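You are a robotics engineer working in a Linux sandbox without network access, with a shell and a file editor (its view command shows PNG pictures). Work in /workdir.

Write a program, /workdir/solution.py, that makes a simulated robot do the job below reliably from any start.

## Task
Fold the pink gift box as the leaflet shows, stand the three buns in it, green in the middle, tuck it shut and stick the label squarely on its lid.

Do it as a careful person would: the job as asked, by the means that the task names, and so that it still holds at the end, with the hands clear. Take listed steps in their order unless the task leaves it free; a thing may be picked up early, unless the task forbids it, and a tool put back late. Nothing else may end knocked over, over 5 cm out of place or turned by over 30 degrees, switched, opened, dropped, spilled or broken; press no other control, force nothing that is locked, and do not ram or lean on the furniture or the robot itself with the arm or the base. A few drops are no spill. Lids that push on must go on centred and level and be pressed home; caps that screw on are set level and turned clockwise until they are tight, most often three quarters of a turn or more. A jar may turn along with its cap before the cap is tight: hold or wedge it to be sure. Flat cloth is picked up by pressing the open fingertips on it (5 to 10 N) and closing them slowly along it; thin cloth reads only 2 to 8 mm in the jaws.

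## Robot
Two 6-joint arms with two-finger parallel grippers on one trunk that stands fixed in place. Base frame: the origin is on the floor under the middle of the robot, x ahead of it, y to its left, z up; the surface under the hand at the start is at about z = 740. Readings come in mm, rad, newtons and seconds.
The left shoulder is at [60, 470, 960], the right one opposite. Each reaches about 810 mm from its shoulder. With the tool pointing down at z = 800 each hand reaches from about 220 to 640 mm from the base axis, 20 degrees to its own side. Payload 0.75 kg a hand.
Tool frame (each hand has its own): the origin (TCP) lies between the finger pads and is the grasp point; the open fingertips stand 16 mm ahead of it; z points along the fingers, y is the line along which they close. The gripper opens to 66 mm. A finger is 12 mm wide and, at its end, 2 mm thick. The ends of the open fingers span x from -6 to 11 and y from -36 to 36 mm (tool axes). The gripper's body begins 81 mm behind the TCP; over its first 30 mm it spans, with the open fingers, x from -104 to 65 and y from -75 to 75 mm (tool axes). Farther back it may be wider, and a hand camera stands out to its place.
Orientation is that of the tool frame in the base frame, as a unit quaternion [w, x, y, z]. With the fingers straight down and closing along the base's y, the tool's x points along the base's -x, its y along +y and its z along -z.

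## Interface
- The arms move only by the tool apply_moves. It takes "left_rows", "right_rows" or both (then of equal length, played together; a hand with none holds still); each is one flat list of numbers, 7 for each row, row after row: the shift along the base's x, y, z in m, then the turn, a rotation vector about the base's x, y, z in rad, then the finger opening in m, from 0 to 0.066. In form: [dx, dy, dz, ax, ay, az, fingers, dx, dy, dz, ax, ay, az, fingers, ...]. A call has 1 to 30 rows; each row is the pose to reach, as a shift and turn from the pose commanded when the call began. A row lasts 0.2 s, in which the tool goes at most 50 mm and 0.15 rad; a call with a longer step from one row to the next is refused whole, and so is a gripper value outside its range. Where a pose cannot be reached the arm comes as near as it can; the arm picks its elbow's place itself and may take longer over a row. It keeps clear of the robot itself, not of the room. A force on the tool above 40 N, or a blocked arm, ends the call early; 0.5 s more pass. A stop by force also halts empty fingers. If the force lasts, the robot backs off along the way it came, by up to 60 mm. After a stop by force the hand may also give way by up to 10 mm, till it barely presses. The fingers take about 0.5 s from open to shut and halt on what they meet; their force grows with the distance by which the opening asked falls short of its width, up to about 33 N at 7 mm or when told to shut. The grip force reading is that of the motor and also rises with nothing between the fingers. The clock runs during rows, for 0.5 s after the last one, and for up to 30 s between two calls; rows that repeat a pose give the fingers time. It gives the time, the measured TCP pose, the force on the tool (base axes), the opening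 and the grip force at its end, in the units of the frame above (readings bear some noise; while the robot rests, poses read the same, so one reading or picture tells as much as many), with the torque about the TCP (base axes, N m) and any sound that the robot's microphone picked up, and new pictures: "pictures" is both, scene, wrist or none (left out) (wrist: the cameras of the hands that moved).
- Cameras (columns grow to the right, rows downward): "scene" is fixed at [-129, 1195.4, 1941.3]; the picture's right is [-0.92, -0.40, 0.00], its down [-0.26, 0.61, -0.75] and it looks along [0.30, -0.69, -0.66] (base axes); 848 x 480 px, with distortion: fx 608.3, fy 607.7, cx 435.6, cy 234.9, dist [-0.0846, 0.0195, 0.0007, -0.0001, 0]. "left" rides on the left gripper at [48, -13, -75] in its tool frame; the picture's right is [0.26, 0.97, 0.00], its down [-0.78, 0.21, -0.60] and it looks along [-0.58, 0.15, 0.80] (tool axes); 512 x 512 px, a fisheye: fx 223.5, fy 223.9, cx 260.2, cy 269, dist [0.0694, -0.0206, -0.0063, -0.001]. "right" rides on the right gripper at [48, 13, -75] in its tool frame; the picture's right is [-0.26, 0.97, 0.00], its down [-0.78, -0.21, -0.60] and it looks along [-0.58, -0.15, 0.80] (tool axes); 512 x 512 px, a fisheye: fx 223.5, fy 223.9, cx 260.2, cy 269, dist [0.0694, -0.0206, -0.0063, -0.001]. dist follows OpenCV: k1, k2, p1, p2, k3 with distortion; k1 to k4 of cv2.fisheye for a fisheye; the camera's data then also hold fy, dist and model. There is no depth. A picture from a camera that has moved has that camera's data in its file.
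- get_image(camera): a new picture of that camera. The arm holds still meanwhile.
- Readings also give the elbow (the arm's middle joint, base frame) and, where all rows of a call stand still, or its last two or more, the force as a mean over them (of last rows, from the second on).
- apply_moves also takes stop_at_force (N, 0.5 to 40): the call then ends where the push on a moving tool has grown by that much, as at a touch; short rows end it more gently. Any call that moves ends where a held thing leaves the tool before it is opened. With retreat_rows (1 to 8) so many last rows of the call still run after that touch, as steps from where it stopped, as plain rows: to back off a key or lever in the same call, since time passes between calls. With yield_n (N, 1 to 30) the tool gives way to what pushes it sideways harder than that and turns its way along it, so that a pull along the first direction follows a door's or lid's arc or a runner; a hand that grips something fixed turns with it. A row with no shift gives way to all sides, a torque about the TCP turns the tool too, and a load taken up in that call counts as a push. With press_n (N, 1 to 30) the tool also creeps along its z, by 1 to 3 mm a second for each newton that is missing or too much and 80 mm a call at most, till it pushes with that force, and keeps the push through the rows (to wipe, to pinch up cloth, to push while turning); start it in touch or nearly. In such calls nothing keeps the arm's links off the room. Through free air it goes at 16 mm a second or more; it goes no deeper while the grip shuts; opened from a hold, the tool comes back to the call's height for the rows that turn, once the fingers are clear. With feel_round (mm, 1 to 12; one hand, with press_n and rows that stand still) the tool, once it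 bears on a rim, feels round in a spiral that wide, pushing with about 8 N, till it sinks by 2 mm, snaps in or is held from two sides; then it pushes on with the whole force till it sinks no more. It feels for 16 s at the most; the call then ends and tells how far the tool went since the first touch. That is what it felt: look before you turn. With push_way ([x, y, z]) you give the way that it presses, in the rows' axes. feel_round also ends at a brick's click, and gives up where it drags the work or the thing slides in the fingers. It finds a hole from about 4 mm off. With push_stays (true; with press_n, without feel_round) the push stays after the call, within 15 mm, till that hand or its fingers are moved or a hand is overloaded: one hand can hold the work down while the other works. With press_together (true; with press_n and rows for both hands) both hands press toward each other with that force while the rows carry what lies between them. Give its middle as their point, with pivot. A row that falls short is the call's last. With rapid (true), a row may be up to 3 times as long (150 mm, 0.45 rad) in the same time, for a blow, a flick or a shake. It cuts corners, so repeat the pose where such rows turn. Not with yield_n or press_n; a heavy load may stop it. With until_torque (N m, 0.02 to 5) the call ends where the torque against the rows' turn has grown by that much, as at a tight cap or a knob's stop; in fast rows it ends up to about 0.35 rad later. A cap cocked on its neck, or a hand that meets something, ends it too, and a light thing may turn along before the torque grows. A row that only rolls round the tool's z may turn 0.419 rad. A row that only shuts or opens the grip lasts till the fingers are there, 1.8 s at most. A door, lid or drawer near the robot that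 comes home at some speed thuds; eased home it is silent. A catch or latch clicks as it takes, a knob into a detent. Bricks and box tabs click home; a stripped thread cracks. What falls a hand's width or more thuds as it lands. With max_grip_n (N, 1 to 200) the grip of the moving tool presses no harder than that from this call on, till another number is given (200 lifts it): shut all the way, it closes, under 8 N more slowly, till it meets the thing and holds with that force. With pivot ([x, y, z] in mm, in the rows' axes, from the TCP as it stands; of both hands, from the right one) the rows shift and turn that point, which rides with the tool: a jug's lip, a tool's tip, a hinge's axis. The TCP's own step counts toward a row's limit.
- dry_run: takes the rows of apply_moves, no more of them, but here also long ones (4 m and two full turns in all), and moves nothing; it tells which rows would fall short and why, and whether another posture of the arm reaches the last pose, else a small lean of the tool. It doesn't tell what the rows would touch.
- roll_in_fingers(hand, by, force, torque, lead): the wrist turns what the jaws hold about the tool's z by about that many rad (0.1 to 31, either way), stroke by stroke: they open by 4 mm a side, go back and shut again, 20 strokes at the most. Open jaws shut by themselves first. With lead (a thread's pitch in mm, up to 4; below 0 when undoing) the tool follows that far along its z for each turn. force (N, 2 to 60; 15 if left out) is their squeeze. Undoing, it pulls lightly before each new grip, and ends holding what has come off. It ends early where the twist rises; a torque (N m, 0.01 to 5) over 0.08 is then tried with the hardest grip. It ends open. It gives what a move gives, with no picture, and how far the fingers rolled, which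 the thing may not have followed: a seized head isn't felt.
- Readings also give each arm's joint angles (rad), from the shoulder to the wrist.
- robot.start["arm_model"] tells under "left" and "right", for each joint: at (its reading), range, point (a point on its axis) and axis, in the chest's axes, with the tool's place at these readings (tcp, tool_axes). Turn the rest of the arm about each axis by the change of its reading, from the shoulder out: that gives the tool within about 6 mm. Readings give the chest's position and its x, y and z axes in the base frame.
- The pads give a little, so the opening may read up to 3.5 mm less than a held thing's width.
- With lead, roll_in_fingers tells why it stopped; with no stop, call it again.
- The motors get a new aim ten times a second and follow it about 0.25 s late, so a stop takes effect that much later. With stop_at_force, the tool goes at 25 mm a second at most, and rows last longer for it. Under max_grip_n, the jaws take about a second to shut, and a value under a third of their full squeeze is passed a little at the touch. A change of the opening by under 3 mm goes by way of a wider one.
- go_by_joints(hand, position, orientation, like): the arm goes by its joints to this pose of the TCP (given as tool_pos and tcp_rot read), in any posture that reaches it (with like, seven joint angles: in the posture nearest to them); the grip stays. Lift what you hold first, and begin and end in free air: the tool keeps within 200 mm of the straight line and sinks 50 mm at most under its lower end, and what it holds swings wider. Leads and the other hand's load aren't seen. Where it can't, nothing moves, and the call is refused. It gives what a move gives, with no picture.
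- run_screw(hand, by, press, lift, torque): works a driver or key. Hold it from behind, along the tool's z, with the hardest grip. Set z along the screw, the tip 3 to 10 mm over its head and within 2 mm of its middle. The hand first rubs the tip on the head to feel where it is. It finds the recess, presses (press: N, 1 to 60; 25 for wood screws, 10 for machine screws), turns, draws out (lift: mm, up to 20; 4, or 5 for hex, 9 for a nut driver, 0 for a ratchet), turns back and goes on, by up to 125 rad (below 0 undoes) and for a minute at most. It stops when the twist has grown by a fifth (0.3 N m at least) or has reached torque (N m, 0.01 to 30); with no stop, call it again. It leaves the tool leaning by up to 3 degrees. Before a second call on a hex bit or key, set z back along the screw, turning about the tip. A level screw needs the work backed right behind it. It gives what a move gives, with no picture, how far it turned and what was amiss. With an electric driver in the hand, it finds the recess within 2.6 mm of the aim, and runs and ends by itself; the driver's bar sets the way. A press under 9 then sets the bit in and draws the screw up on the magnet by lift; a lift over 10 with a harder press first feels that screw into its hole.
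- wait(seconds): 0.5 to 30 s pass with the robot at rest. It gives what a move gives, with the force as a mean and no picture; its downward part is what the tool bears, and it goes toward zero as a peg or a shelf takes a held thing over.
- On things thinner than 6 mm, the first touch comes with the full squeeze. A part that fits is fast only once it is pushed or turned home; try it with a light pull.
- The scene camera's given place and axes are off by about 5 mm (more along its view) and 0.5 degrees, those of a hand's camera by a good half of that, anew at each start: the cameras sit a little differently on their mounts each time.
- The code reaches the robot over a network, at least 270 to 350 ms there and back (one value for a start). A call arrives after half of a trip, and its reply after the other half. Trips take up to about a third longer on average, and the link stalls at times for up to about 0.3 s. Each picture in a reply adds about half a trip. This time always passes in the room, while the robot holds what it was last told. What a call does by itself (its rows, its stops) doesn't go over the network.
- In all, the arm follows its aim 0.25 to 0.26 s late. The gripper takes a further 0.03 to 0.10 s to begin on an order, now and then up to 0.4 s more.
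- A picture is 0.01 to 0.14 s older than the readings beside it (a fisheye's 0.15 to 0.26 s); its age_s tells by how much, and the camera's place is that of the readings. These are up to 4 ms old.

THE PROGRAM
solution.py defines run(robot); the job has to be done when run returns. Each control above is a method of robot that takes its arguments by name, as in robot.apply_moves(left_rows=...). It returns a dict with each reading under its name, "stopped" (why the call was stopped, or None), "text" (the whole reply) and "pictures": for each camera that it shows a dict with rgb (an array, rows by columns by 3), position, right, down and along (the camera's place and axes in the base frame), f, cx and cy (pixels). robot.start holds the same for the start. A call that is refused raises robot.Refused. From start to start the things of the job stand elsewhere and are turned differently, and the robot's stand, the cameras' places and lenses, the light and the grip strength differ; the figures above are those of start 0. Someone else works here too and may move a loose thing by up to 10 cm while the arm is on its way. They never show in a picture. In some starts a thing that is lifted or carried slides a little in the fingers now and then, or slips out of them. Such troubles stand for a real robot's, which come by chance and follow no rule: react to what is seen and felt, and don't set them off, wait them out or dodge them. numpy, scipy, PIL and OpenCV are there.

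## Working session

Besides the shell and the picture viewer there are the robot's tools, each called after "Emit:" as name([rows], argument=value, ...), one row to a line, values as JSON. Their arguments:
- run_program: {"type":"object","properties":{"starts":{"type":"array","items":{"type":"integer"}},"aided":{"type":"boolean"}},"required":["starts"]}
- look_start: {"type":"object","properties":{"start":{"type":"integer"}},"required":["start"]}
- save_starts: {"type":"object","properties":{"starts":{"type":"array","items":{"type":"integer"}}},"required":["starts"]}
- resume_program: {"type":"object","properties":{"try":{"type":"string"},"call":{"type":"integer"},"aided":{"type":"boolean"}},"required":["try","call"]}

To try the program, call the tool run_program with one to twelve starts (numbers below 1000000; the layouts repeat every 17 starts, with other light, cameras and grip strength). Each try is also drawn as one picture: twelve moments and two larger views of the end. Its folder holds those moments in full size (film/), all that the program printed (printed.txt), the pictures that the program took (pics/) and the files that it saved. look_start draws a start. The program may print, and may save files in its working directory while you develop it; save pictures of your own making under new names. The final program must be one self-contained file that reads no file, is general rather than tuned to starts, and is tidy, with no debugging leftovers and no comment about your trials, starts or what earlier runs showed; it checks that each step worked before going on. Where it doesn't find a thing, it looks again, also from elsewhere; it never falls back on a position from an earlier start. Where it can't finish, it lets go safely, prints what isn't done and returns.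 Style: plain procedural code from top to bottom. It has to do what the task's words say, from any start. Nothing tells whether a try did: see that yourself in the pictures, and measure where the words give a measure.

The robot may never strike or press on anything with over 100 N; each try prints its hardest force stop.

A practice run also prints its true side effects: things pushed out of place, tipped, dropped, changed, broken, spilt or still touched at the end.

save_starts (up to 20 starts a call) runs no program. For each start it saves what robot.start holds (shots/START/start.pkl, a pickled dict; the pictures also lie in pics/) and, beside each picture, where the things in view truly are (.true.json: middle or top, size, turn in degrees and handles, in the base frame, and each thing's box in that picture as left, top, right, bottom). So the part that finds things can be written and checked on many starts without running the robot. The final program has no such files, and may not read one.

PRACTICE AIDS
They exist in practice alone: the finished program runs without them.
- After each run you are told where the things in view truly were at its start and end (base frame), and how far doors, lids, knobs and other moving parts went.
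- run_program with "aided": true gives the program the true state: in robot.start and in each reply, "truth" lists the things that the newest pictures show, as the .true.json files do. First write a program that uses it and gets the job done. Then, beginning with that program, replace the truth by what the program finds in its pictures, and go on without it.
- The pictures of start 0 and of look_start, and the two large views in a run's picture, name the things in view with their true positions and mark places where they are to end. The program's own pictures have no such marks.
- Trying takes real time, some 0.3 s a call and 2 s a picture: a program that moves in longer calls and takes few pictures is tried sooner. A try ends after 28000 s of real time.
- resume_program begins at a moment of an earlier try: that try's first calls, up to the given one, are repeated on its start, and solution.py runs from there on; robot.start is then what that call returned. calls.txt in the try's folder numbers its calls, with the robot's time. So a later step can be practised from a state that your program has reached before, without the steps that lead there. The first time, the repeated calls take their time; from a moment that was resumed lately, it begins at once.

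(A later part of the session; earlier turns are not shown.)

View /workdir/pics/scenes_a.png

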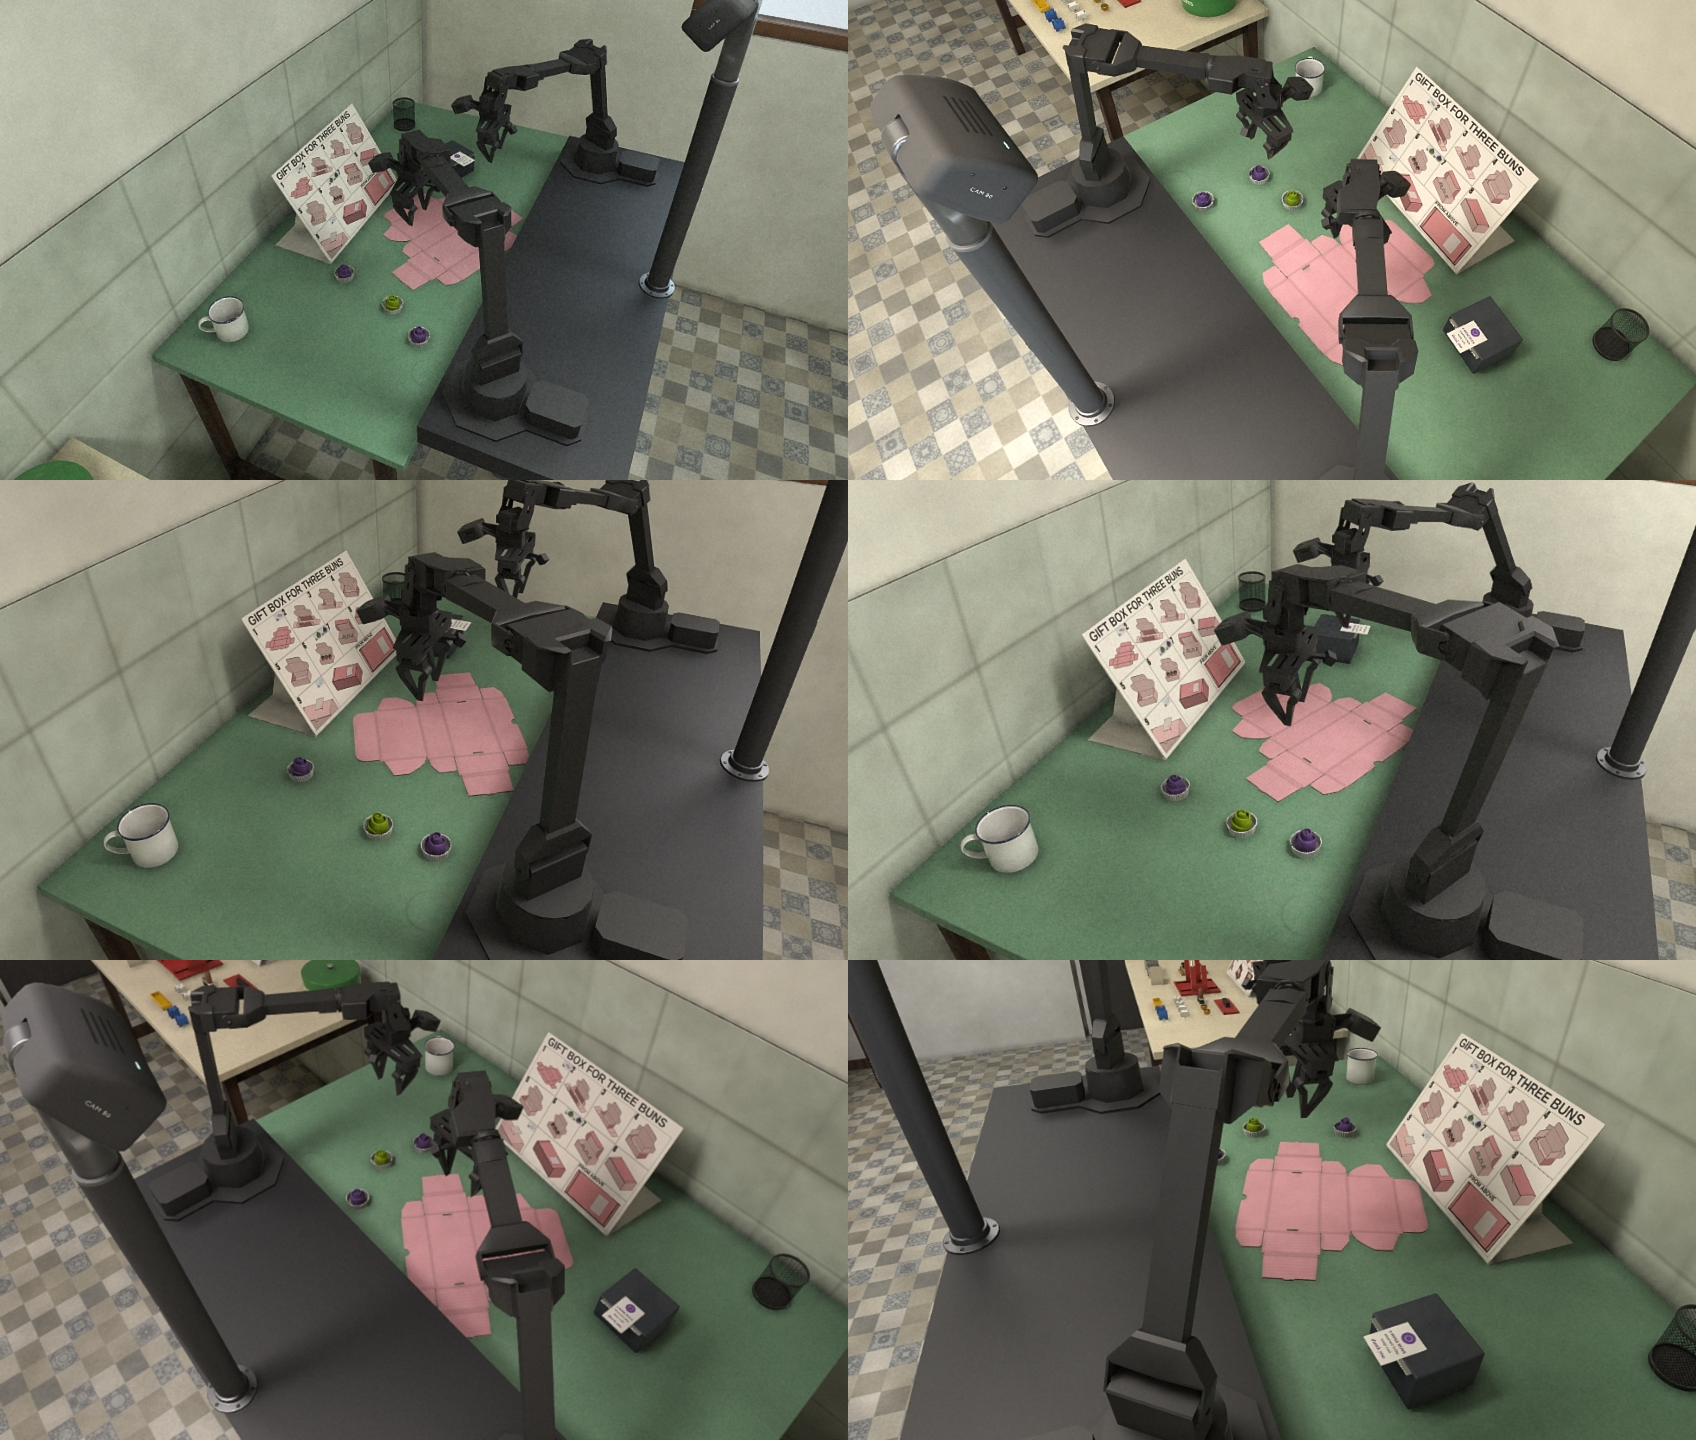

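```bash
cd /workdir; python3 -c "
from PIL import Image
W=Image.new('RGB',(848*2,480*3))
for i,s in enumerate([7,8,9,12,13,15]):
  W.paste(Image.open(f'shots/{s}/pics/000_scene.png'),(848*(i%2),480*(i//2)))
W.save('pics/scenes_b.png')
"
python3 -c "
import json
for s in [9]:
  T={}
  for c in ['scene','left','right']:
    for x in json.load(open(f'shots/{s}/pics/000_{c}.true.json'))['things']:
      T[(x['name'],tuple(x['centre']))]=x
  for x in T.values(): x.pop('box',0); print(x)
"
```

```text
{'name': 'pink gift box', 'centre': [351.0, 5.0, 741.0], 'size': [206.0, 103.0, 3.0], 'yaw': -90.0, 'tilt': 0, 'foot_top_z': [740.0, 743.0]}
{'name': 'purple cased bun', 'centre': [291.0, 362.0, 759.0], 'size': [56.0, 53.0, 39.0], 'yaw': -103.0, 'tilt': 0, 'foot_top_z': [740.0, 779.0]}
{'name': 'green cased bun', 'centre': [383.0, 335.0, 759.0], 'size': [56.0, 53.0, 39.0], 'yaw': -61.0, 'tilt': 0, 'foot_top_z': [740.0, 779.0]}
{'name': 'purple cased bun', 'centre': [547.0, 235.0, 759.0], 'size': [56.0, 53.0, 39.0], 'yaw': 18.0, 'tilt': 0, 'foot_top_z': [740.0, 779.0]}
{'name': 'order label', 'centre': [438.0, -392.0, 815.0], 'size': [50.0, 70.0, 0.0], 'yaw': -74.0, 'tilt': 0, 'foot_top_z': [815.0, 816.0]}
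{'name': 'pink gift box right outer wall', 'centre': [351.0, -127.0, 741.0], 'moves': 'turns', 'axis': [-1.0, 0.0, 0.0], 'pivot': [351.0, -98.0, 741.0], 'now': -0.0, 'shut_open': [90.0, 0.0]}
{'name': 'pink gift box right front ear', 'centre': [272.0, -117.0, 741.0], 'handles': [[276.0, -134.0, 741.0]], 'moves': 'turns', 'axis': [-1.0, 0.0, 0.0], 'pivot': [270.0, -95.0, 741.0], 'now': -0.0, 'shut_open': [90.0, 0.0]}
{'name': 'pink gift box right wall top', 'centre': [351.0, -160.0, 741.0], 'moves': 'turns', 'axis': [-1.0, 0.0, 0.0], 'pivot': [351.0, -156.0, 741.0], 'now': -0.0, 'shut_open': [90.0, 0.0]}
{'name': 'pink gift box right back ear', 'centre': [430.0, -117.0, 741.0], 'handles': [[426.0, -134.0, 741.0]], 'moves': 'turns', 'axis': [-1.0, 0.0, 0.0], 'pivot': [432.0, -95.0, 741.0], 'now': 0.0, 'shut_open': [90.0, 0.0]}
{'name': 'pink gift box front wall', 'centre': [271.0, 5.0, 741.0], 'moves': 'turns', 'axis': [0.0, 1.0, 0.0], 'pivot': [300.0, 5.0, 741.0], 'now': 0.0, 'shut_open': [90.0, 0.0]}
{'name': 'pink gift box right inner wall', 'centre': [351.0, -191.0, 741.0], 'handles': [[351.0, -212.0, 741.0]], 'moves': 'turns', 'axis': [-1.0, 0.0, 0.0], 'pivot': [351.0, -163.0, 741.0], 'now': -0.0, 'shut_open': [90.0, 0.0]}
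{'name': 'pink gift box back wall', 'centre': [432.0, 5.0, 741.0], 'moves': 'turns', 'axis': [0.0, -1.0, 0.0], 'pivot': [403.0, 5.0, 741.0], 'now': -0.0, 'shut_open': [90.0, 0.0]}
{'name': 'pink gift box right lid wing', 'centre': [511.0, -108.0, 741.0], 'handles': [[521.0, -128.0, 741.0]], 'moves': 'turns', 'axis': [-1.0, 0.0, 0.0], 'pivot': [509.0, -87.0, 741.0], 'now': 0.0, 'shut_open': [90.0, 0.0]}
{'name': 'pink gift box lid', 'centre': [510.0, 5.0, 741.0], 'moves': 'turns', 'axis': [0.0, -1.0, 0.0], 'pivot': [461.0, 5.0, 741.0], 'now': -0.0, 'shut_open': [90.0, 0.0]}
{'name': 'pink gift box left inner wall', 'centre': [351.0, 202.0, 741.0], 'handles': [[351.0, 223.0, 741.0]], 'moves': 'turns', 'axis': [1.0, 0.0, 0.0], 'pivot': [351.0, 173.0, 741.0], 'now': -0.0, 'shut_open': [90.0, 0.0]}
{'name': 'pink gift box left outer wall', 'centre': [351.0, 138.0, 741.0], 'moves': 'turns', 'axis': [1.0, 0.0, 0.0], 'pivot': [351.0, 109.0, 741.0], 'now': -0.0, 'shut_open': [90.0, 0.0]}
```

View /workdir/pics/scenes_b.png

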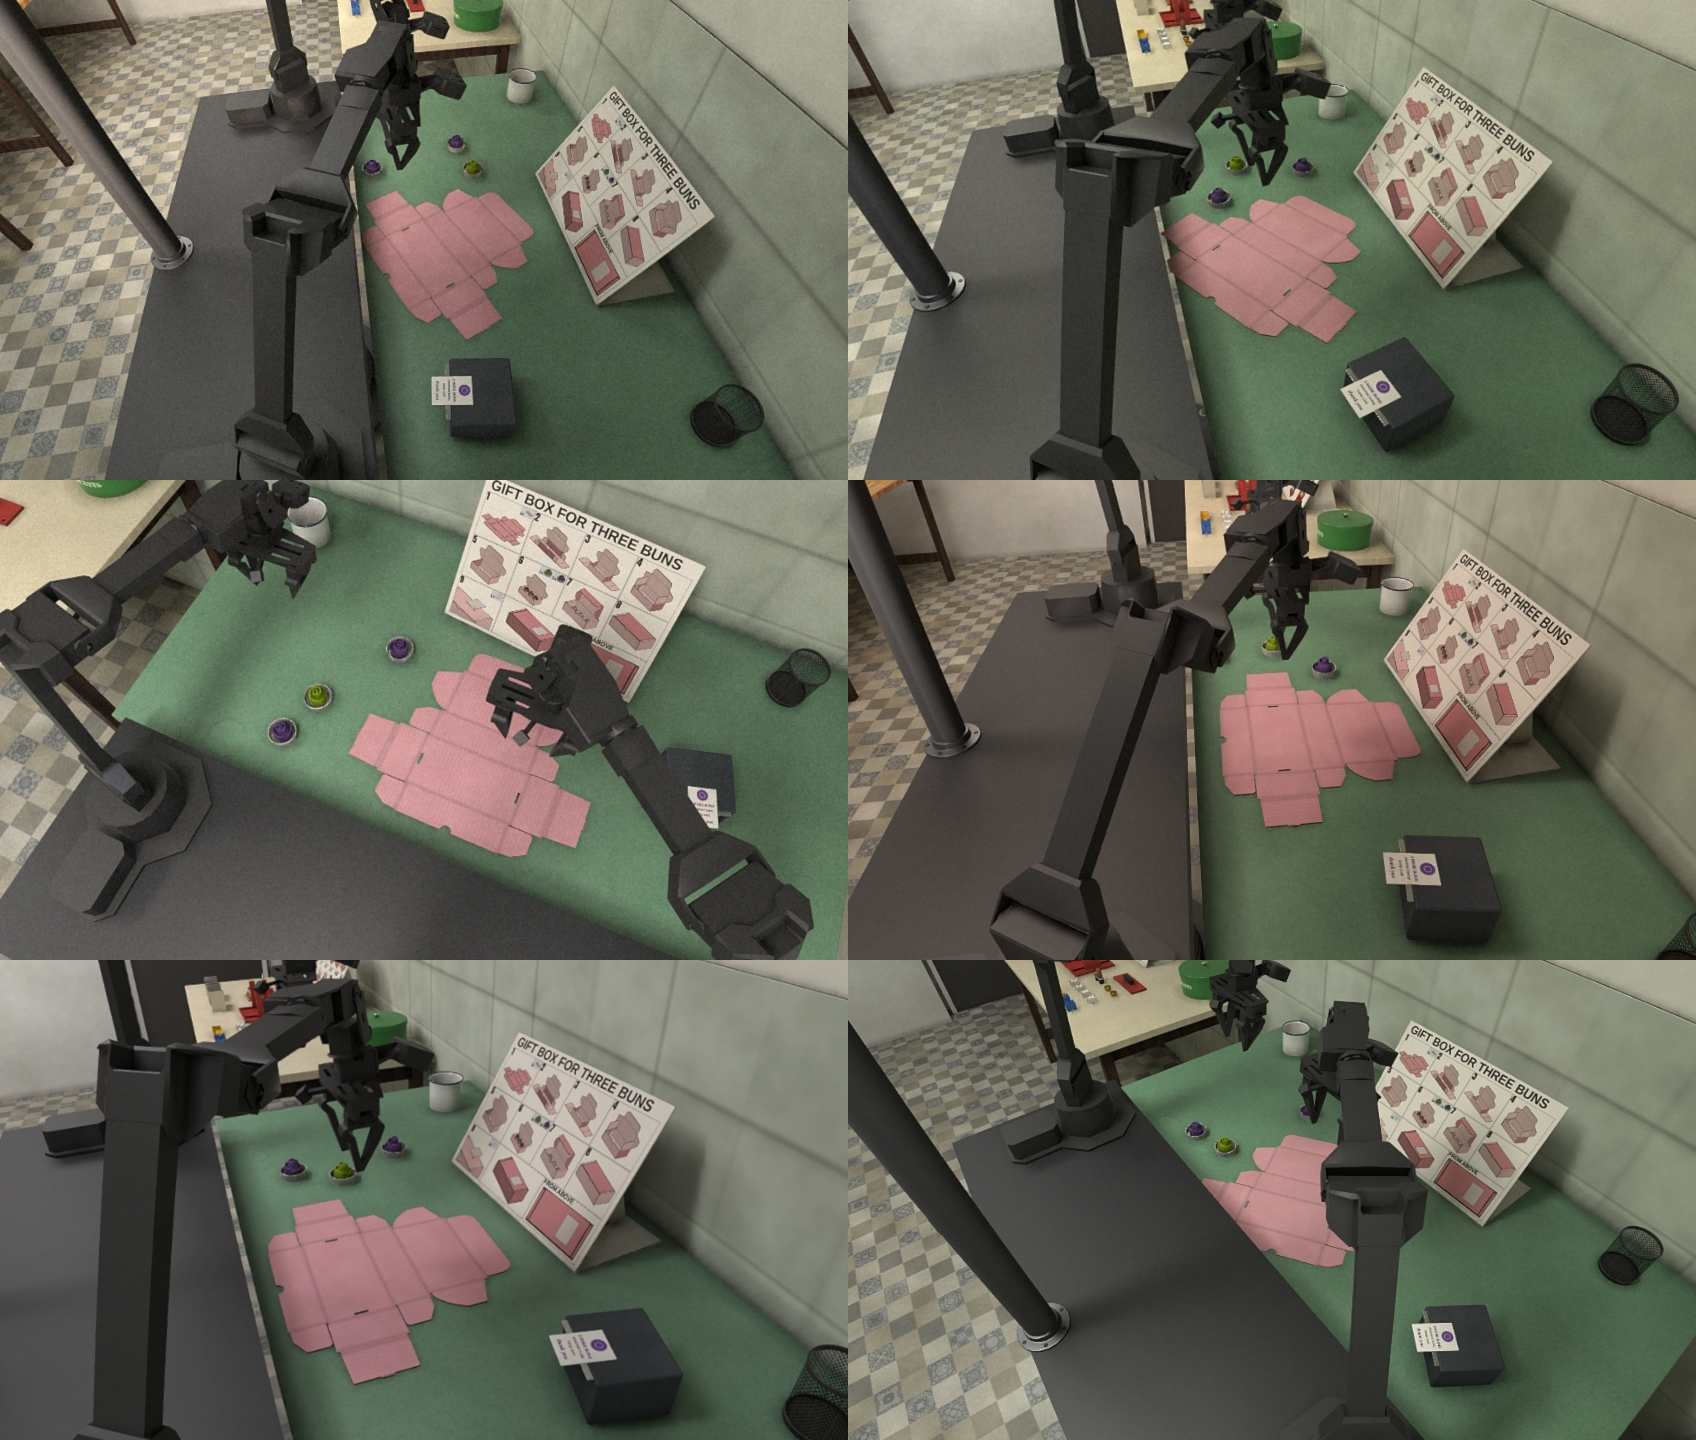

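```bash
mkdir -p /workdir/dev && cd /workdir/dev && cat > cam.py <<'EOF'
import numpy as np, cv2, json
from PIL import Image
def load(path):
    p=json.load(open(path.replace('.png','.json')))
    p={k:(np.array(v) if isinstance(v,list) else v) for k,v in p.items()}
    p['rgb']=np.array(Image.open(path).convert('RGB'))
    return p
def Rc(p): return np.array([p['right'],p['down'],p['along']],float).T
def proj_c(p,c):
    c=np.asarray(c,float); d=p['dist']
    if p['model']=='fisheye':
        r=np.hypot(c[...,0],c[...,1])+1e-9; t=np.arctan2(r,c[...,2]); t2=t*t
        td=t*(1+t2*(d[0]+t2*(d[1]+t2*(d[2]+t2*d[3]))))
        x=td*c[...,0]/r; y=td*c[...,1]/r
    else:
        a=c[...,0]/c[...,2]; b=c[...,1]/c[...,2]; r2=a*a+b*b
        k=1+r2*(d[0]+r2*(d[1]+r2*d[4]))
        x=a*k+2*d[2]*a*b+d[3]*(r2+2*a*a); y=b*k+d[2]*(r2+2*b*b)+2*d[3]*a*b
    return np.stack([p['f']*x+p['cx'],p['fy']*y+p['cy']],-1)
def proj(p,X): return proj_c(p,(np.asarray(X,float)-p['position'])@Rc(p))
def ray_c(p,uv):
    uv=np.asarray(uv,float).reshape(-1,1,2)
    K=np.array([[p['f'],0,p['cx']],[0,p['fy'],p['cy']],[0,0,1]])
    if p['model']=='fisheye':
        x=(uv[:,0,0]-p['cx'])/p['f']; y=(uv[:,0,1]-p['cy'])/p['fy']; td=np.hypot(x,y)+1e-9
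        d=p['dist']; ts=np.linspace(0,1.45,600); t2=ts*ts
        t=np.interp(td,ts*(1+t2*(d[0]+t2*(d[1]+t2*(d[2]+t2*d[3])))),ts)
        return np.stack([np.sin(t)*x/td,np.sin(t)*y/td,np.cos(t)],-1)
    n=cv2.undistortPoints(uv,K,p['dist'])[:,0]
    v=np.c_[n,np.ones(len(n))]; return v/np.linalg.norm(v,axis=1,keepdims=True)
def ray(p,uv): return ray_c(p,uv)@Rc(p).T
def onplane(p,uv,z):
    r=ray(p,uv); t=(z-p['position'][2])/r[:,2]
    return p['position']+r*t[:,None]
def ortho(p,o,ex,ey,w,h,s=1.0):
    u,v=np.meshgrid(np.arange(int(w*s))/s,np.arange(int(h*s))/s)
    X=np.asarray(o,float)+u[...,None]*np.asarray(ex,float)+v[...,None]*np.asarray(ey,float)
    m=proj(p,X).astype(np.float32)
    return cv2.remap(p['rgb'],m[...,0],m[...,1],cv2.INTER_CUBIC)
def tri(ps,uvs):
    A=np.zeros((3,3));b=np.zeros(3)
    for p,uv in zip(ps,uvs):
        r=ray(p,uv)[0]; M=np.eye(3)-np.outer(r,r); A+=M; b+=M@p['position']
    return np.linalg.solve(A,b)
EOF
python3 -c "
from cam import *
a=load('../shots/13/pics/000_scene.png'); b=load('../shots/3/pics/000_scene.png')
print(onplane(a,[[452,203],[578,312]],740))
print(onplane(b,[[1165-848,758-480]],740))
print(tri([a,b],[[518,73],[1082-848,636-480]]), tri([a,b],[[674,146],[1180-848,559-480]]))
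print('table edge',onplane(a,[[218,157],[293,478]],740))
print('stand edge',onplane(a,[[212,160],[283,478]],740))
"

```

```text
[[ 626.73772662  266.96223041  740.        ]
 [ 668.51165463 -148.74978427  740.        ]]
[[652.06525132 233.49106868 740.        ]]
[ 770.71184931  267.33064251 1012.41582218] [ 807.97761758 -140.69786685 1010.23648042]
table edge [[ 180.31656424  713.43174148  740.        ]
 [ 177.6362549  -286.21718764  740.        ]]
stand edge [[ 164.61489753  700.60014182  740.        ]
 [ 166.44224632 -281.85696002  740.        ]]
```

```bash
cd /workdir/dev && cat > lib0.py <<'EOF'
import numpy as np, cv2, pickle, time
from scipy.spatial.transform import Rotation as Rot
DOWN=np.array([[-1.,0,0],[0,1,0],[0,0,-1]])
S={}
def rx(a): return Rot.from_rotvec([np.radians(a),0,0]).as_matrix()
def ry(a): return Rot.from_rotvec([0,np.radians(a),0]).as_matrix()
def rz(a): return Rot.from_rotvec([0,0,np.radians(a)]).as_matrix()
def qmat(q): return Rot.from_quat([q[1],q[2],q[3],q[0]]).as_matrix()
def rv(R): return Rot.from_matrix(R).as_rotvec()
def mat(v): return Rot.from_rotvec(v).as_matrix()
def read(h): 
    r=S['last']; return np.array(r[h+'_tool_pos'],float),qmat(r[h+'_tcp_rot'])
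def init(robot):
    S['robot']=robot; S['last']=robot.start; S['log']=[robot.start]
    for h in ('left','right'):
        p,R=read(h); S[h]=[p,R,min(66.,robot.start[h+'_finger_gap'])]
def show(tag=''):
    r=S['last']
    for h in ('left','right'):
        p,R=read(h)
        print(tag,h,'t',r['time_s'],'p',p,'err',np.round(p-S[h][0],1),'rerr',np.round(np.degrees(rv(R@S[h][1].T)),1),'F',r[h+'_ft_force'],'gap',r[h+'_finger_gap'],r['stopped'])
def go(left=None,right=None,v=40,**kw):
    W={h:w for h,w in (('left',left),('right',right)) if w is not None}
    n=1
    for h,(p,R,g) in W.items():
        n=max(n,int(np.ceil(np.linalg.norm(np.array(p)-S[h][0])/v)),int(np.ceil(np.linalg.norm(rv(R@S[h][1].T))/0.14)))
    a={}
    for h,(p,R,g) in W.items():
        d=(np.array(p)-S[h][0])/1000; w=rv(R@S[h][1].T)
        a[h+'_rows']=[float(x) for i in range(1,n+1) for x in (*(d*i/n),*(w*i/n),g/1000)]
    r=S['robot'].apply_moves(**a,**kw)
    for h,(p,R,g) in W.items(): S[h]=[np.array(p,float),R,g]
    S['last']=r; S['log'].append(r)
    return r
EOF
cat > e1.py <<'EOF'
def run(robot):
    init(robot)
    print([m for m in dir(robot) if not m.startswith('_')])
    r=go(left=([350,400,1000],DOWN,66),right=([330,-380,930],DOWN,66),pictures='both'); show(); print(r['text']); print(r.keys())
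    for t in r['truth']: print(t)
    for y in (-80,10,100,180):
        for x,z in ((690,965),(650,880),(610,810)):
            h='right' if y<50 else 'left'
            r=go(**{h:([x,y,z],ry(-58)@DOWN,66)},pictures='wrist'); show()
        if y==10: go(right=([500,-100,950],DOWN,66)); go(right=([450,-350,900],DOWN,66),pictures='wrist'); go(left=([500,100,1000],DOWN,66))
    go(left=([450,100,950],DOWN,66))
    go(left=([400,0,950],DOWN,66),pictures='both'); show()
    go(left=([400,0,950],DOWN,0),pictures='both'); show()
EOF
cat lib0.py e1.py > ../solution.py
```

```text
(no output)
```

Emit:
run_program(starts=[13], aided=true)

```text
start 13: the program ran to its end; ended at 41 s after 19 calls; force stops 0; side effects: none; picture: runs/002_start13/film.png
truly, at the start (base frame, mm): pink gift box middle [329.0, -10.0, 741.0], turned -91.0 degrees; purple cased bun middle [317.0, 340.0, 759.0], turned -96.0 degrees; green cased bun middle [407.0, 286.0, 759.0], turned -58.0 degrees; purple cased bun middle [541.0, 355.0, 759.0], turned 31.0 degrees; order label middle [541.0, -348.0, 815.0], turned -105.0 degrees; pink gift box right outer wall middle [327.0, -142.0, 741.0], turned to -0.0 degrees (shut 90.0, open 0.0); pink gift box back wall middle [410.0, -12.0, 741.0], turned to -0.0 degrees (shut 90.0, open 0.0); pink gift box right back ear middle [406.0, -134.0, 741.0], turned to 0.0 degrees (shut 90.0, open 0.0); pink gift box right wall top middle [326.0, -175.0, 741.0], turned to -0.0 degrees (shut 90.0, open 0.0); pink gift box front wall middle [249.0, -8.0, 741.0], turned to 0.0 degrees (shut 90.0, open 0.0); pink gift box right front ear middle [248.0, -131.0, 741.0], turned to -0.0 degrees (shut 90.0, open 0.0); pink gift box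 right inner wall middle [325.0, -206.0, 741.0], turned to -0.0 degrees (shut 90.0, open 0.0); pink gift box right lid wing middle [487.0, -126.0, 741.0], turned to 0.0 degrees (shut 90.0, open 0.0); pink gift box lid middle [489.0, -13.0, 741.0], turned to -0.0 degrees (shut 90.0, open 0.0); pink gift box left back ear middle [411.0, 111.0, 741.0], turned to 0.0 degrees (shut 90.0, open 0.0); pink gift box left outer wall middle [332.0, 123.0, 741.0], turned to -0.0 degrees (shut 90.0, open 0.0)
truly, at the end (base frame, mm): pink gift box middle [327.0, -11.0, 742.0], turned -92.0 degrees; purple cased bun middle [317.0, 340.0, 759.0], turned -96.0 degrees; green cased bun middle [407.0, 286.0, 759.0], turned -58.0 degrees; purple cased bun middle [541.0, 355.0, 759.0], turned 31.0 degrees; order label middle [541.0, -348.0, 815.0], turned -105.0 degrees; label feeder middle [587.0, -360.0, 777.0], turned -105.0 degrees; pink gift box back wall middle [408.0, -13.0, 742.0], turned to 0.0 degrees (shut 90.0, open 0.0); pink gift box right inner wall middle [321.0, -207.0, 742.0], turned to -0.0 degrees (shut 90.0, open 0.0); pink gift box left back ear middle [409.0, 109.0, 742.0], turned to 0.0 degrees (shut 90.0, open 0.0); pink gift box lid middle [486.0, -15.0, 742.0], turned to -0.1 degrees (shut 90.0, open 0.0); pink gift box left outer wall middle [331.0, 122.0, 742.0], turned to 0.0 degrees (shut 90.0, open 0.0); pink gift box left lid wing middle [490.0, 98.0, 742.0], turned to 0.0 degrees (shut 90.0, open 0.0); pink gift box front wall middle [247.0, -8.0, 742.0], turned to 0.0 degrees (shut 90.0, open 0.0); pink gift box right back ear middle [402.0, -135.0, 742.0], turned to 0.0 degrees (shut 90.0, open 0.0); pink gift box right wall top middle [322.0,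 -175.0, 742.0], turned to -0.0 degrees (shut 90.0, open 0.0); pink gift box left wall top middle [332.0, 154.0, 742.0], turned to -0.0 degrees (shut 90.0, open 0.0)
truly, parts that move: pink gift box right outer wall turns from 90 (shut) to 0 (open) degrees: -0 at the start, -0 to -0 on the way, 0 at the end; pink gift box back wall turns from 90 (shut) to 0 (open) degrees: -0 at the start, -0 to -0 on the way, 0 at the end; pink gift box right back ear turns from 90 (shut) to 0 (open) degrees: 0 at the start, 0 to 0 on the way, 0 at the end; pink gift box right wall top turns from 90 (shut) to 0 (open) degrees: -0 at the start, -0 to -0 on the way, -0 at the end; pink gift box front wall turns from 90 (shut) to 0 (open) degrees: 0 at the start, 0 to 0 on the way, 0 at the end; pink gift box right front ear turns from 90 (shut) to 0 (open) degrees: -0 at the start, -0 to -0 on the way, 0 at the end; pink gift box right inner wall turns from 90 (shut) to 0 (open) degrees: -0 at the start, -0 to -0 on the way, -0 at the end; pink gift box right lid wing turns from 90 (shut) to 0 (open) degrees: 0 at the start, 0 to 0 on the way, 0 at the end
 err [-0.8 -0.2  0.4] rerr [-0.1  0.3  0.1] F [2.5, -0.1, 0.6] gap 66.1 None
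 right t 11.8 p [649.  -37.7 892.3] err [-41.  -47.7 -72.7] rerr [-0.3  1.   0.9] F [-4.3, -4.7, 1.4] gap 66.1 None
 left t 13.5 p [ 349.1  399.8 1000.4] err [-0.9 -0.2  0.4] rerr [-0.1  0.3  0.1] F [2.8, -0.9, 0.7] gap 66.1 None
 right t 13.5 p [605.1 -40.1 793.8] err [-44.9 -50.1 -86.2] rerr [-1.2  1.9  0.9] F [5.4, 5.6, -3.4] gap 66.1 None
 left t 15.1 p [ 348.9  399.8 1000. ] err [-1.1 -0.2  0. ] rerr [-0.2  0.3  0.1] F [2.3, -1.3, 0.4] gap 66.1 None
 right t 15.1 p [572.9 -34.9 756.4] err [-37.1 -44.9 -53.6] rerr [ 0.7 -0.6  1.2] F [1.1, 1.5, 6.2] gap 66.1 None
 left t 25.5 p [676.3 117.2 954.6] err [-13.7  17.2 -10.4] rerr [ 0.6  1.2 -0.4] F [-7.3, 4.8, 0.4] gap 66.1 None
 right t 25.5 p [ 404.9 -394.2  834.7] err [-45.1 -44.2 -65.3] rerr [ 0.9  1.3 -0.3] F [2.2, 0.7, -1.5] gap 66.1 None
 left t 27.1 p [639.1 120.9 863.5] err [-10.9  20.9 -16.5] rerr [ 0.8  1.  -0.1] F [4.6, -4.4, -1.2] gap 66.1 None
 right t 27.1 p [ 404.9 -394.2  834.8] err [-45.1 -44.2 -65.2] rerr [ 0.9  1.3 -0.3] F [2.1, 0.7, -1.0] gap 66.1 None
 left t 28.7 p [600.4 120.6 809.8] err [-9.6 20.6 -0.2] rerr [-0.1  0.  -0.3] F [1.3, -0.1, 1.3] gap 66.1 None
 right t 28.7 p [ 404.8 -394.3  834.9] err [-45.2 -44.3 -65.1] rerr [ 0.9  1.3 -0.3] F [2.5, 1.3, -0.9] gap 66.1 None
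 left t 30.8 p [677.9 199.1 937.3] err [-12.1  19.1 -27.7] rerr [ 1.3  1.9 -0.3] F [0.1, 0.3, -1.5] gap 66.1 None
 right t 30.8 p [ 404.8 -394.3  835. ] err [-45.2 -44.3 -65. ] rerr [ 0.9  1.3 -0.3] F [2.6, 0.3, -1.5] gap 66.1 None
 left t 32.5 p [641.9 200.3 879.4] err [-8.1 20.3 -0.6] rerr [-0.2  0.   0. ] F [0.7, -0.8, 0.9] gap 66.1 None
 right t 32.5 p [ 404.8 -394.3  835.1] err [-45.2 -44.3 -64.9] rerr [ 0.9  1.3 -0.3] F [1.9, 0.2, -0.6] gap 66.1 None
 left t 34.2 p [600.7 199.6 810. ] err [-9.3 19.6  0. ] rerr [-0.3 -0.3 -0.4] F [0.5, -1.2, 0.5] gap 66.1 None
 right t 34.2 p [ 404.8 -394.4  835.1] err [-45.2 -44.4 -64.9] rerr [ 0.9  1.3 -0.2] F [2.0, 0.7, -1.3] gap 66.1 None
 left t 38.5 p [388.1  19.7 944.9] err [-11.9  19.7  -5.1] rerr [ 0.5  0.  -0.6] F [-5.0, 7.6, -2.4] gap 66.1 None
 right t 38.5 p [ 404.7 -394.3  835.7] err [-45.3 -44.3 -64.3] rerr [ 1.   1.3 -0.2] F [2.1, 0.9, -0.8] gap 66.1 None
 left t 40.4 p [389.3  18.  944.7] err [-10.7  18.   -5.3] rerr [ 0.3 -0.1 -0.5] F [-2.2, 3.1, -1.1] gap 0.0 None
 right t 40.4 p [ 404.7 -394.3  835.7] err [-45.3 -44.3 -64.3] rerr [ 1.   1.3 -0.2] F [1.0, -0.4, -1.5] gap 66.1 None
```

```bash
cd /workdir/runs/002_start13; ls . pics film; head -c 7000 printed.txt; cat calls.txt | cut -c1-300
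```

```text
.:
calls.txt
film
film.png
pics
printed.txt
solution.py

film:
00_0s.png
01_2s.png
02_8s.png
03_13s.png
04_20s.png
05_25s.png
06_25s.png
07_31s.png
08_37s.png
09_38s.png
10_40s.png
11_41s.png

pics:
000_left.json
000_left.png
000_right.json
000_right.png
000_scene.json
000_scene.png
001_left.json
001_left.png
001_right.json
001_right.png
001_scene.json
001_scene.png
002_right.json
002_right.png
003_right.json
003_right.png
005_right.json
005_right.png
006_right.json
006_right.png
007_right.json
007_right.png
009_right.json
009_right.png
011_right.json
011_right.png
014_left.json
014_left.png
016_left.json
016_left.png
017_left.json
017_left.png
018_left.json
018_left.png
020_left.json
020_left.png
021_left.json
021_left.png
024_left.json
024_left.png
024_scene.json
024_scene.png
025_left.json
025_left.png
025_scene.json
025_scene.png
['Refused', 'start']
 left t 2.3 p [ 350.   399.5 1001.1] err [ 0.  -0.5  1.1] rerr [-0.1  0.3  0.1] F [3.3, -1.1, 1.1] gap 66.1 None
 right t 2.3 p [ 329.1 -378.6  934.9] err [-0.9  1.4  4.9] rerr [ 0.8  0.3 -0.3] F [4.0, 0.9, -1.2] gap 66.1 None
time_s: 2.3
left_tool_pos: [350.0, 399.5, 1001.1]
left_tcp_rot: [-0.003, -0.001, 1.0, -0.001]
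left_ft_force: [3.3, -1.1, 1.1]
left_torque: [-0.02, 0.07, 0.04]
left_finger_gap: 66.1
left_grip_force: 0.0
left_joint angles: [0.237, -0.175, 0.0, 1.963, 0.003, 1.358, 0.237]
left_elbow: [67.1, 468.0, 1266.1]
right_tool_pos: [329.1, -378.6, 934.9]
right_tcp_rot: [-0.003, 0.003, 1.0, 0.007]
right_ft_force: [4.0, 0.9, -1.2]
right_torque: [0.0, 0.0, -0.07]
right_finger_gap: 66.1
right_grip_force: 0.1
right_joint angles: [0.318, -0.148, 0.0, 2.171, 0.016, 1.121, 0.314]
right_elbow: [73.9, -465.1, 1266.2]
left joints allow a turn about the tool's z of: [3.142, -2.793]
right joints allow a turn about the tool's z of: [2.618, -3.316]
chest position: [-0.2, 0.0, 960.0]
chest axes: [[1.0, 0.0, 0.0], [0.0, 1.0, 0.0], [0.0, 0.0, 1.0]]
dict_keys(['stopped', 'text', 'time_s', 'left_tool_pos', 'left_tcp_rot', 'left_ft_force', 'left_torque', 'left_finger_gap', 'left_grip_force', 'left_joint angles', 'left_elbow', 'right_tool_pos', 'right_tcp_rot', 'right_ft_force', 'right_torque', 'right_finger_gap', 'right_grip_force', 'right_joint angles', 'right_elbow', "left joints allow a turn about the tool's z of", "right joints allow a turn about the tool's z of", 'chest position', 'chest axes', 'truth', 'pictures'])
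{'name': 'pink gift box', 'centre': [329.0, -10.0, 741.0], 'size': [206.0, 103.0, 3.0], 'yaw': -91.0, 'tilt': 0, 'foot_top_z': [740.0, 743.0]}
{'name': 'purple cased bun', 'centre': [317.0, 340.0, 759.0], 'size': [56.0, 53.0, 39.0], 'yaw': -96.0, 'tilt': 0, 'foot_top_z': [740.0, 779.0]}
{'name': 'green cased bun', 'centre': [407.0, 286.0, 759.0], 'size': [56.0, 53.0, 39.0], 'yaw': -58.0, 'tilt': 0, 'foot_top_z': [740.0, 779.0]}
{'name': 'purple cased bun', 'centre': [541.0, 355.0, 759.0], 'size': [56.0, 53.0, 39.0], 'yaw': 31.0, 'tilt': 0, 'foot_top_z': [740.0, 779.0]}
{'name': 'order label', 'centre': [541.0, -348.0, 815.0], 'size': [50.0, 70.0, 0.0], 'yaw': -105.0, 'tilt': 0, 'foot_top_z': [815.0, 816.0]}
{'name': 'pink gift box right inner wall', 'centre': [325.0, -206.0, 741.0], 'handles': [[325.0, -227.0, 741.0]], 'moves': 'turns', 'axis': [-1.0, 0.02, 0.0], 'pivot': [326.0, -178.0, 741.0], 'now': -0.0, 'shut_open': [90.0, 0.0]}
{'name': 'pink gift box right wall top', 'centre': [326.0, -175.0, 741.0], 'moves': 'turns', 'axis': [-1.0, 0.02, 0.0], 'pivot': [326.0, -171.0, 741.0], 'now': -0.0, 'shut_open': [90.0, 0.0]}
{'name': 'label feeder', 'centre': [587.0, -360.0, 777.0], 'size': [120.0, 118.0, 75.0], 'yaw': -105.0, 'tilt': 0, 'foot_top_z': [740.0, 815.0]}
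{'name': 'pink gift box right outer wall', 'centre': [327.0, -142.0, 741.0], 'moves': 'turns', 'axis': [-1.0, 0.02, 0.0], 'pivot': [327.0, -113.0, 741.0], 'now': -0.0, 'shut_open': [90.0, 0.0]}
{'name': 'pink gift box right back ear', 'centre': [406.0, -134.0, 741.0], 'handles': [[402.0, -151.0, 741.0]], 'moves': 'turns', 'axis': [-1.0, 0.02, 0.0], 'pivot': [409.0, -111.0, 741.0], 'now': 0.0, 'shut_open': [90.0, 0.0]}
{'name': 'pink gift box right front ear', 'centre': [248.0, -131.0, 741.0], 'handles': [[251.0, -148.0, 741.0]], 'moves': 'turns', 'axis': [-1.0, 0.02, 0.0], 'pivot': [246.0, -108.0, 741.0], 'now': -0.0, 'shut_open': [90.0, 0.0]}
{'name': 'pink gift box left inner wall', 'centre': [333.0, 186.0, 741.0], 'handles': [[334.0, 207.0, 741.0]], 'moves': 'turns', 'axis': [1.0, -0.02, 0.0], 'pivot': [333.0, 158.0, 741.0], 'now': -0.0, 'shut_open': [90.0, 0.0]}
{'name': 'pink gift box right lid wing', 'centre': [487.0, -126.0, 741.0], 'handles': [[497.0, -146.0, 741.0]], 'moves': 'turns', 'axis': [-1.0, 0.02, 0.0], 'pivot': [485.0, -105.0, 741.0], 'now': 0.0, 'shut_open': [90.0, 0.0]}
{'name': 'pink gift box left wall top', 'centre': [333.0, 155.0, 741.0], 'moves': 'turns', 'axis': [1.0, -0.02, 0.0], 'pivot': [333.0, 151.0, 741.0], 'now': -0.0, 'shut_open': [90.0, 0.0]}
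{'name': 'pink gift box left outer wall', 'centre': [332.0, 123.0, 741.0], 'moves': 'turns', 'axis': [1.0, -0.02, 0.0], 'pivot': [332.0, 93.0, 741.0], 'now': -0.0, 'shut_open': [90.0, 0.0]}
{'name': 'pink gift box left back ear', 'centre': [411.0, 111.0, 741.0], 'handles': [[408.0, 128.0, 741.0]], 'moves': 'turns', 'axis': [1.0, -0.02, 0.0], 'pivot': [413.0, 88.0, 741.0], 'now': 0.0, 'shut_open': [90.0, 0.0]}
 left t 6.6 p [ 349.6  399.6 1000.6] err [-0.4 -0.4  0.6] rerr [-0.1  0.3  0.1] F [3.5, -1.7, 1.2] gap 66.1 None
 right t 6.6 p [684.9 -87.5 957.6] err [-5.1 -7.5 -7.4] rerr [0.  1.5 0.9] F [-3.4, -2.8, 1.0] gap 66.1 None
 left t 8.3 p [ 349.5  399.6 1000.6] err [-0.5 -0.4  0.6] rerr [-0.1  0.3  0.1] F [3.4, -1.0, 0.5] gap 66.1 None
 right t 8.3 p [641.7 -89.2 858.3] err [ -8.3  -9.2 -21.7] rerr [-1.   2.2  0.9] F [6.4, 6.9, -3.0] gap 66.1 None
 left t 10.1 p [ 349.3  399.7 1000.5] err [-0.7 -0.3  0.5] rerr [-0.1  0.3  0.1] F [2.5, -1.6, 0.8] gap 66.1 None
 right t 10.1 p [602.6 -88.8 805.6] err [-7.4 -8.8 -4.4] rerr [-0.4  1.   1. ] F [2.0, 2.1, 0.1] gap 66.1 None
 left t 11.8 p [ 349.2  399.8 1000.4] err [-0.8 -0.2  0.4] rerr [-0.1  0.3  0.1] F [2.5, -0.1, 0.6] gap 66.1 None
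 right t 11.8 p [649.  -37.7 892.3] err [-41.  -47.7 -72.7] rerr [-0.3  1.   0.9] F [-4.3, -4.7, 1.4] gap 66.1 None
 left t 13.5 p [ 349.1  399.8 1000.4] err [-0.9 -0.2  0.4] rerr [-0.1  0.3  0.1] F [2.8, -0.9, 0.7] gap 66.1 None
 right t 13.5 p [605.1 -40.1 793.8] err [-44.9 -50.1 -86.2] rerr [-1.2  1.9  0.9] F [5.4, 5.6, -3.4] gap 66.1 None
 left t 15.1 p [ 348.9  399.8 1000. ] err [-1.1 -0.2  0. ] rerr [-0.2  0.3  0.1] F [2.3, -1.3, 0.4] gap 66.1 None
 right t 15.1 p [572.9 -34.9 756.4] err [-37.1 -44.9 -53.6] rerr [ 0.7 -0.6  1.2] F [1.1, 1.5, 6.2] gap 66.1 None
 left t 25.5 p [676.3 117.2 954.6] err [-13.7  17.2 -10.4] rerr [ 0.6  1.2 -0.4] F [-7.3, 4.8, 0.4] gap 66.1 None
 right t 25.5 p [ 404.9 -394.2  834.7] err [-45.1 -44.2 -65.3] rerr [ 0.9  1.3 -0.3] F [2.2, 0.7, -1.5] gap 66.1 None
 left t 27.1 p [639.1 120.9 863.5] err [-10.9  20.9 -16.5] rerr [ 0.8  1.  -0.1] F [4.6, -4.4, -1.2] gap 66.1 None
 right t 27.1 p [ 404.9 -394.2  834.8] err [-45.1 -44.2 -65.2] rerr [ 0.9  1.3 -0.3] F [2.1, 0.7, -1.0] gap 66.1 None
 left t 28.7 p [600.4 120.6 809.8] err [-9.6 20.6 -0.2] rerr [-0.1  0.  -0.3] F [1.3, -0.1, 1.3] gap 66.1 None
 right t 28.7 p [ 404.8 -394.3  834.9] err [-45.2 -44.3 -65.1] rerr [ 0.9  1.3 -0.3] F [2.5, 1.3, -0.9] gap 66.1 None
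 left t 30.8 p [677.9 199.1 937.3] err [-12.1  19.1 -27.7] rerr [ 1.3  1.9 -0.3] F [0.1, 0.3, -1.5] gap 66.1 None
 right t 30.8 p [ 404.8 -394.3  835. ] err [-45.2 -44.3 -65. ] rerr [ 0.9  1.3 -0.3] F [2.6, 0.3, -1.5] gap 66.1 None
 left t 32.5 p [641.9 200.3 879.4] err [-8.1 20.3 -0.6] rerr [-0.2  0.   0. ] F [0.7, -0.8, 0.9] gap 66.1 None
 right t 32.5 p [ 404.8 -394.3  835.1] err [-45.2 -41 2.3 s apply_moves
2 6.6 s apply_moves
3 8.3 s apply_moves
4 10.1 s apply_moves
5 11.8 s apply_moves
6 13.5 s apply_moves
7 15.1 s apply_moves
8 17.8 s apply_moves
9 20.1 s apply_moves
10 23.0 s apply_moves
11 25.5 s apply_moves
12 27.1 s apply_moves
13 28.7 s apply_moves
14 30.8 s apply_moves
15 32.5 s apply_moves
16 34.2 s apply_moves
17 37.0 s apply_moves
18 38.5 s apply_moves
19 40.4 s apply_moves
```

View /workdir/runs/002_start13/film.png

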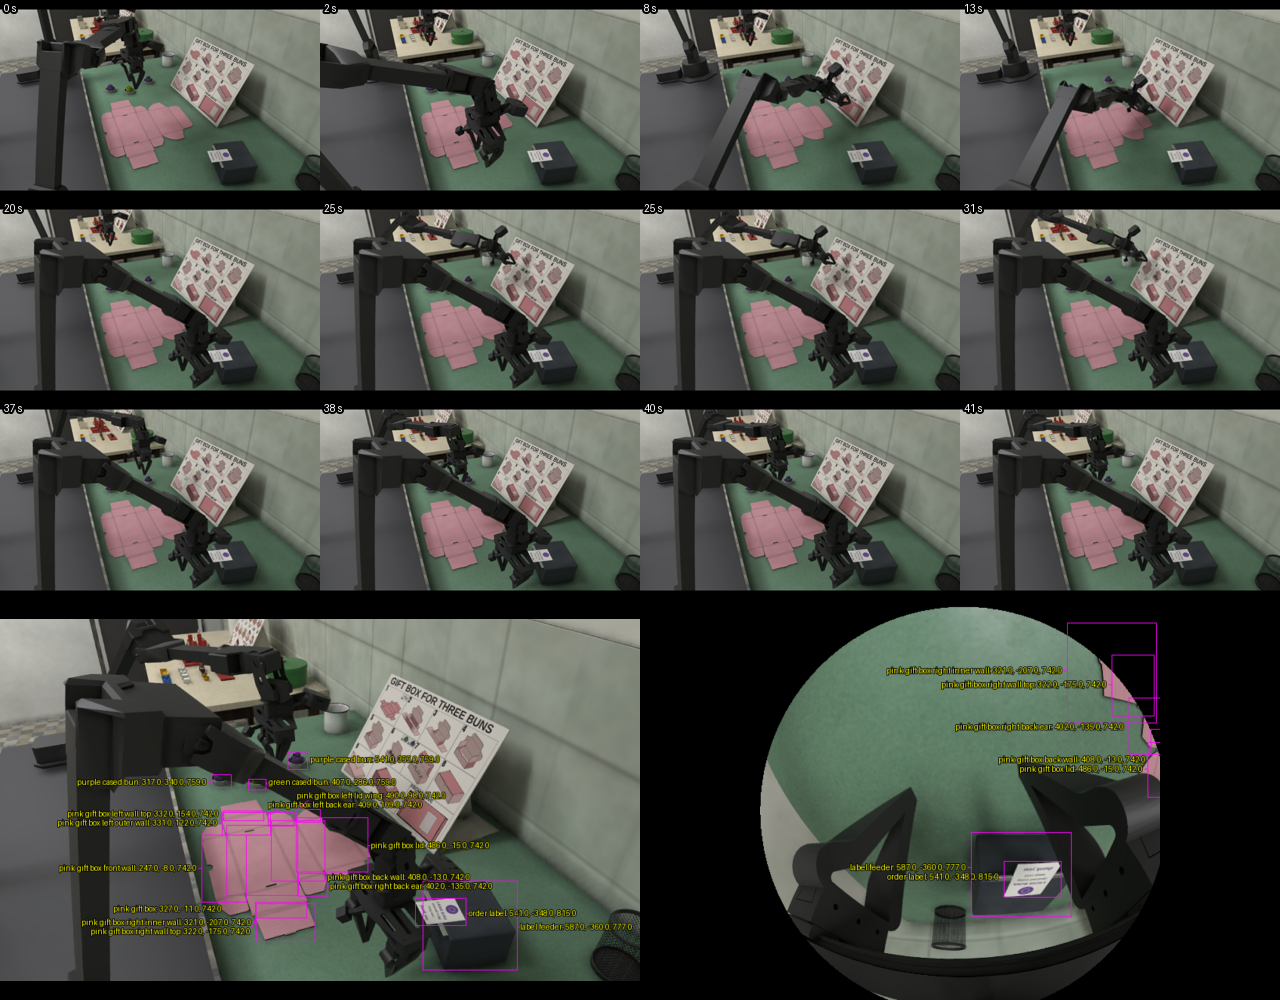

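```bash
cd /workdir/dev; cat > v_leaf.py <<'EOF'
from cam import *
d='../runs/002_start13/pics/'
o=np.array([770,267,1012.]); ex=np.array([808,-141,1010.])-o; ex/=np.linalg.norm(ex); ey=np.array([627,267,740.])-o; ey-=ex*(ey@ex); ey/=np.linalg.norm(ey)
fs=['018_left','020_left','016_left','021_left','003_right','005_right']
W=Image.new('RGB',(900*2,680*3))
for i,f in enumerate(fs):
    p=load(d+f+'.png'); W.paste(Image.fromarray(ortho(p,o-ex*20-ey*10,ex,ey,450,340,2)),(900*(i%2),680*(i//2)))
W.save('../pics/leaf.png')
EOF
python3 v_leaf.py
```

```text
(no output)
```

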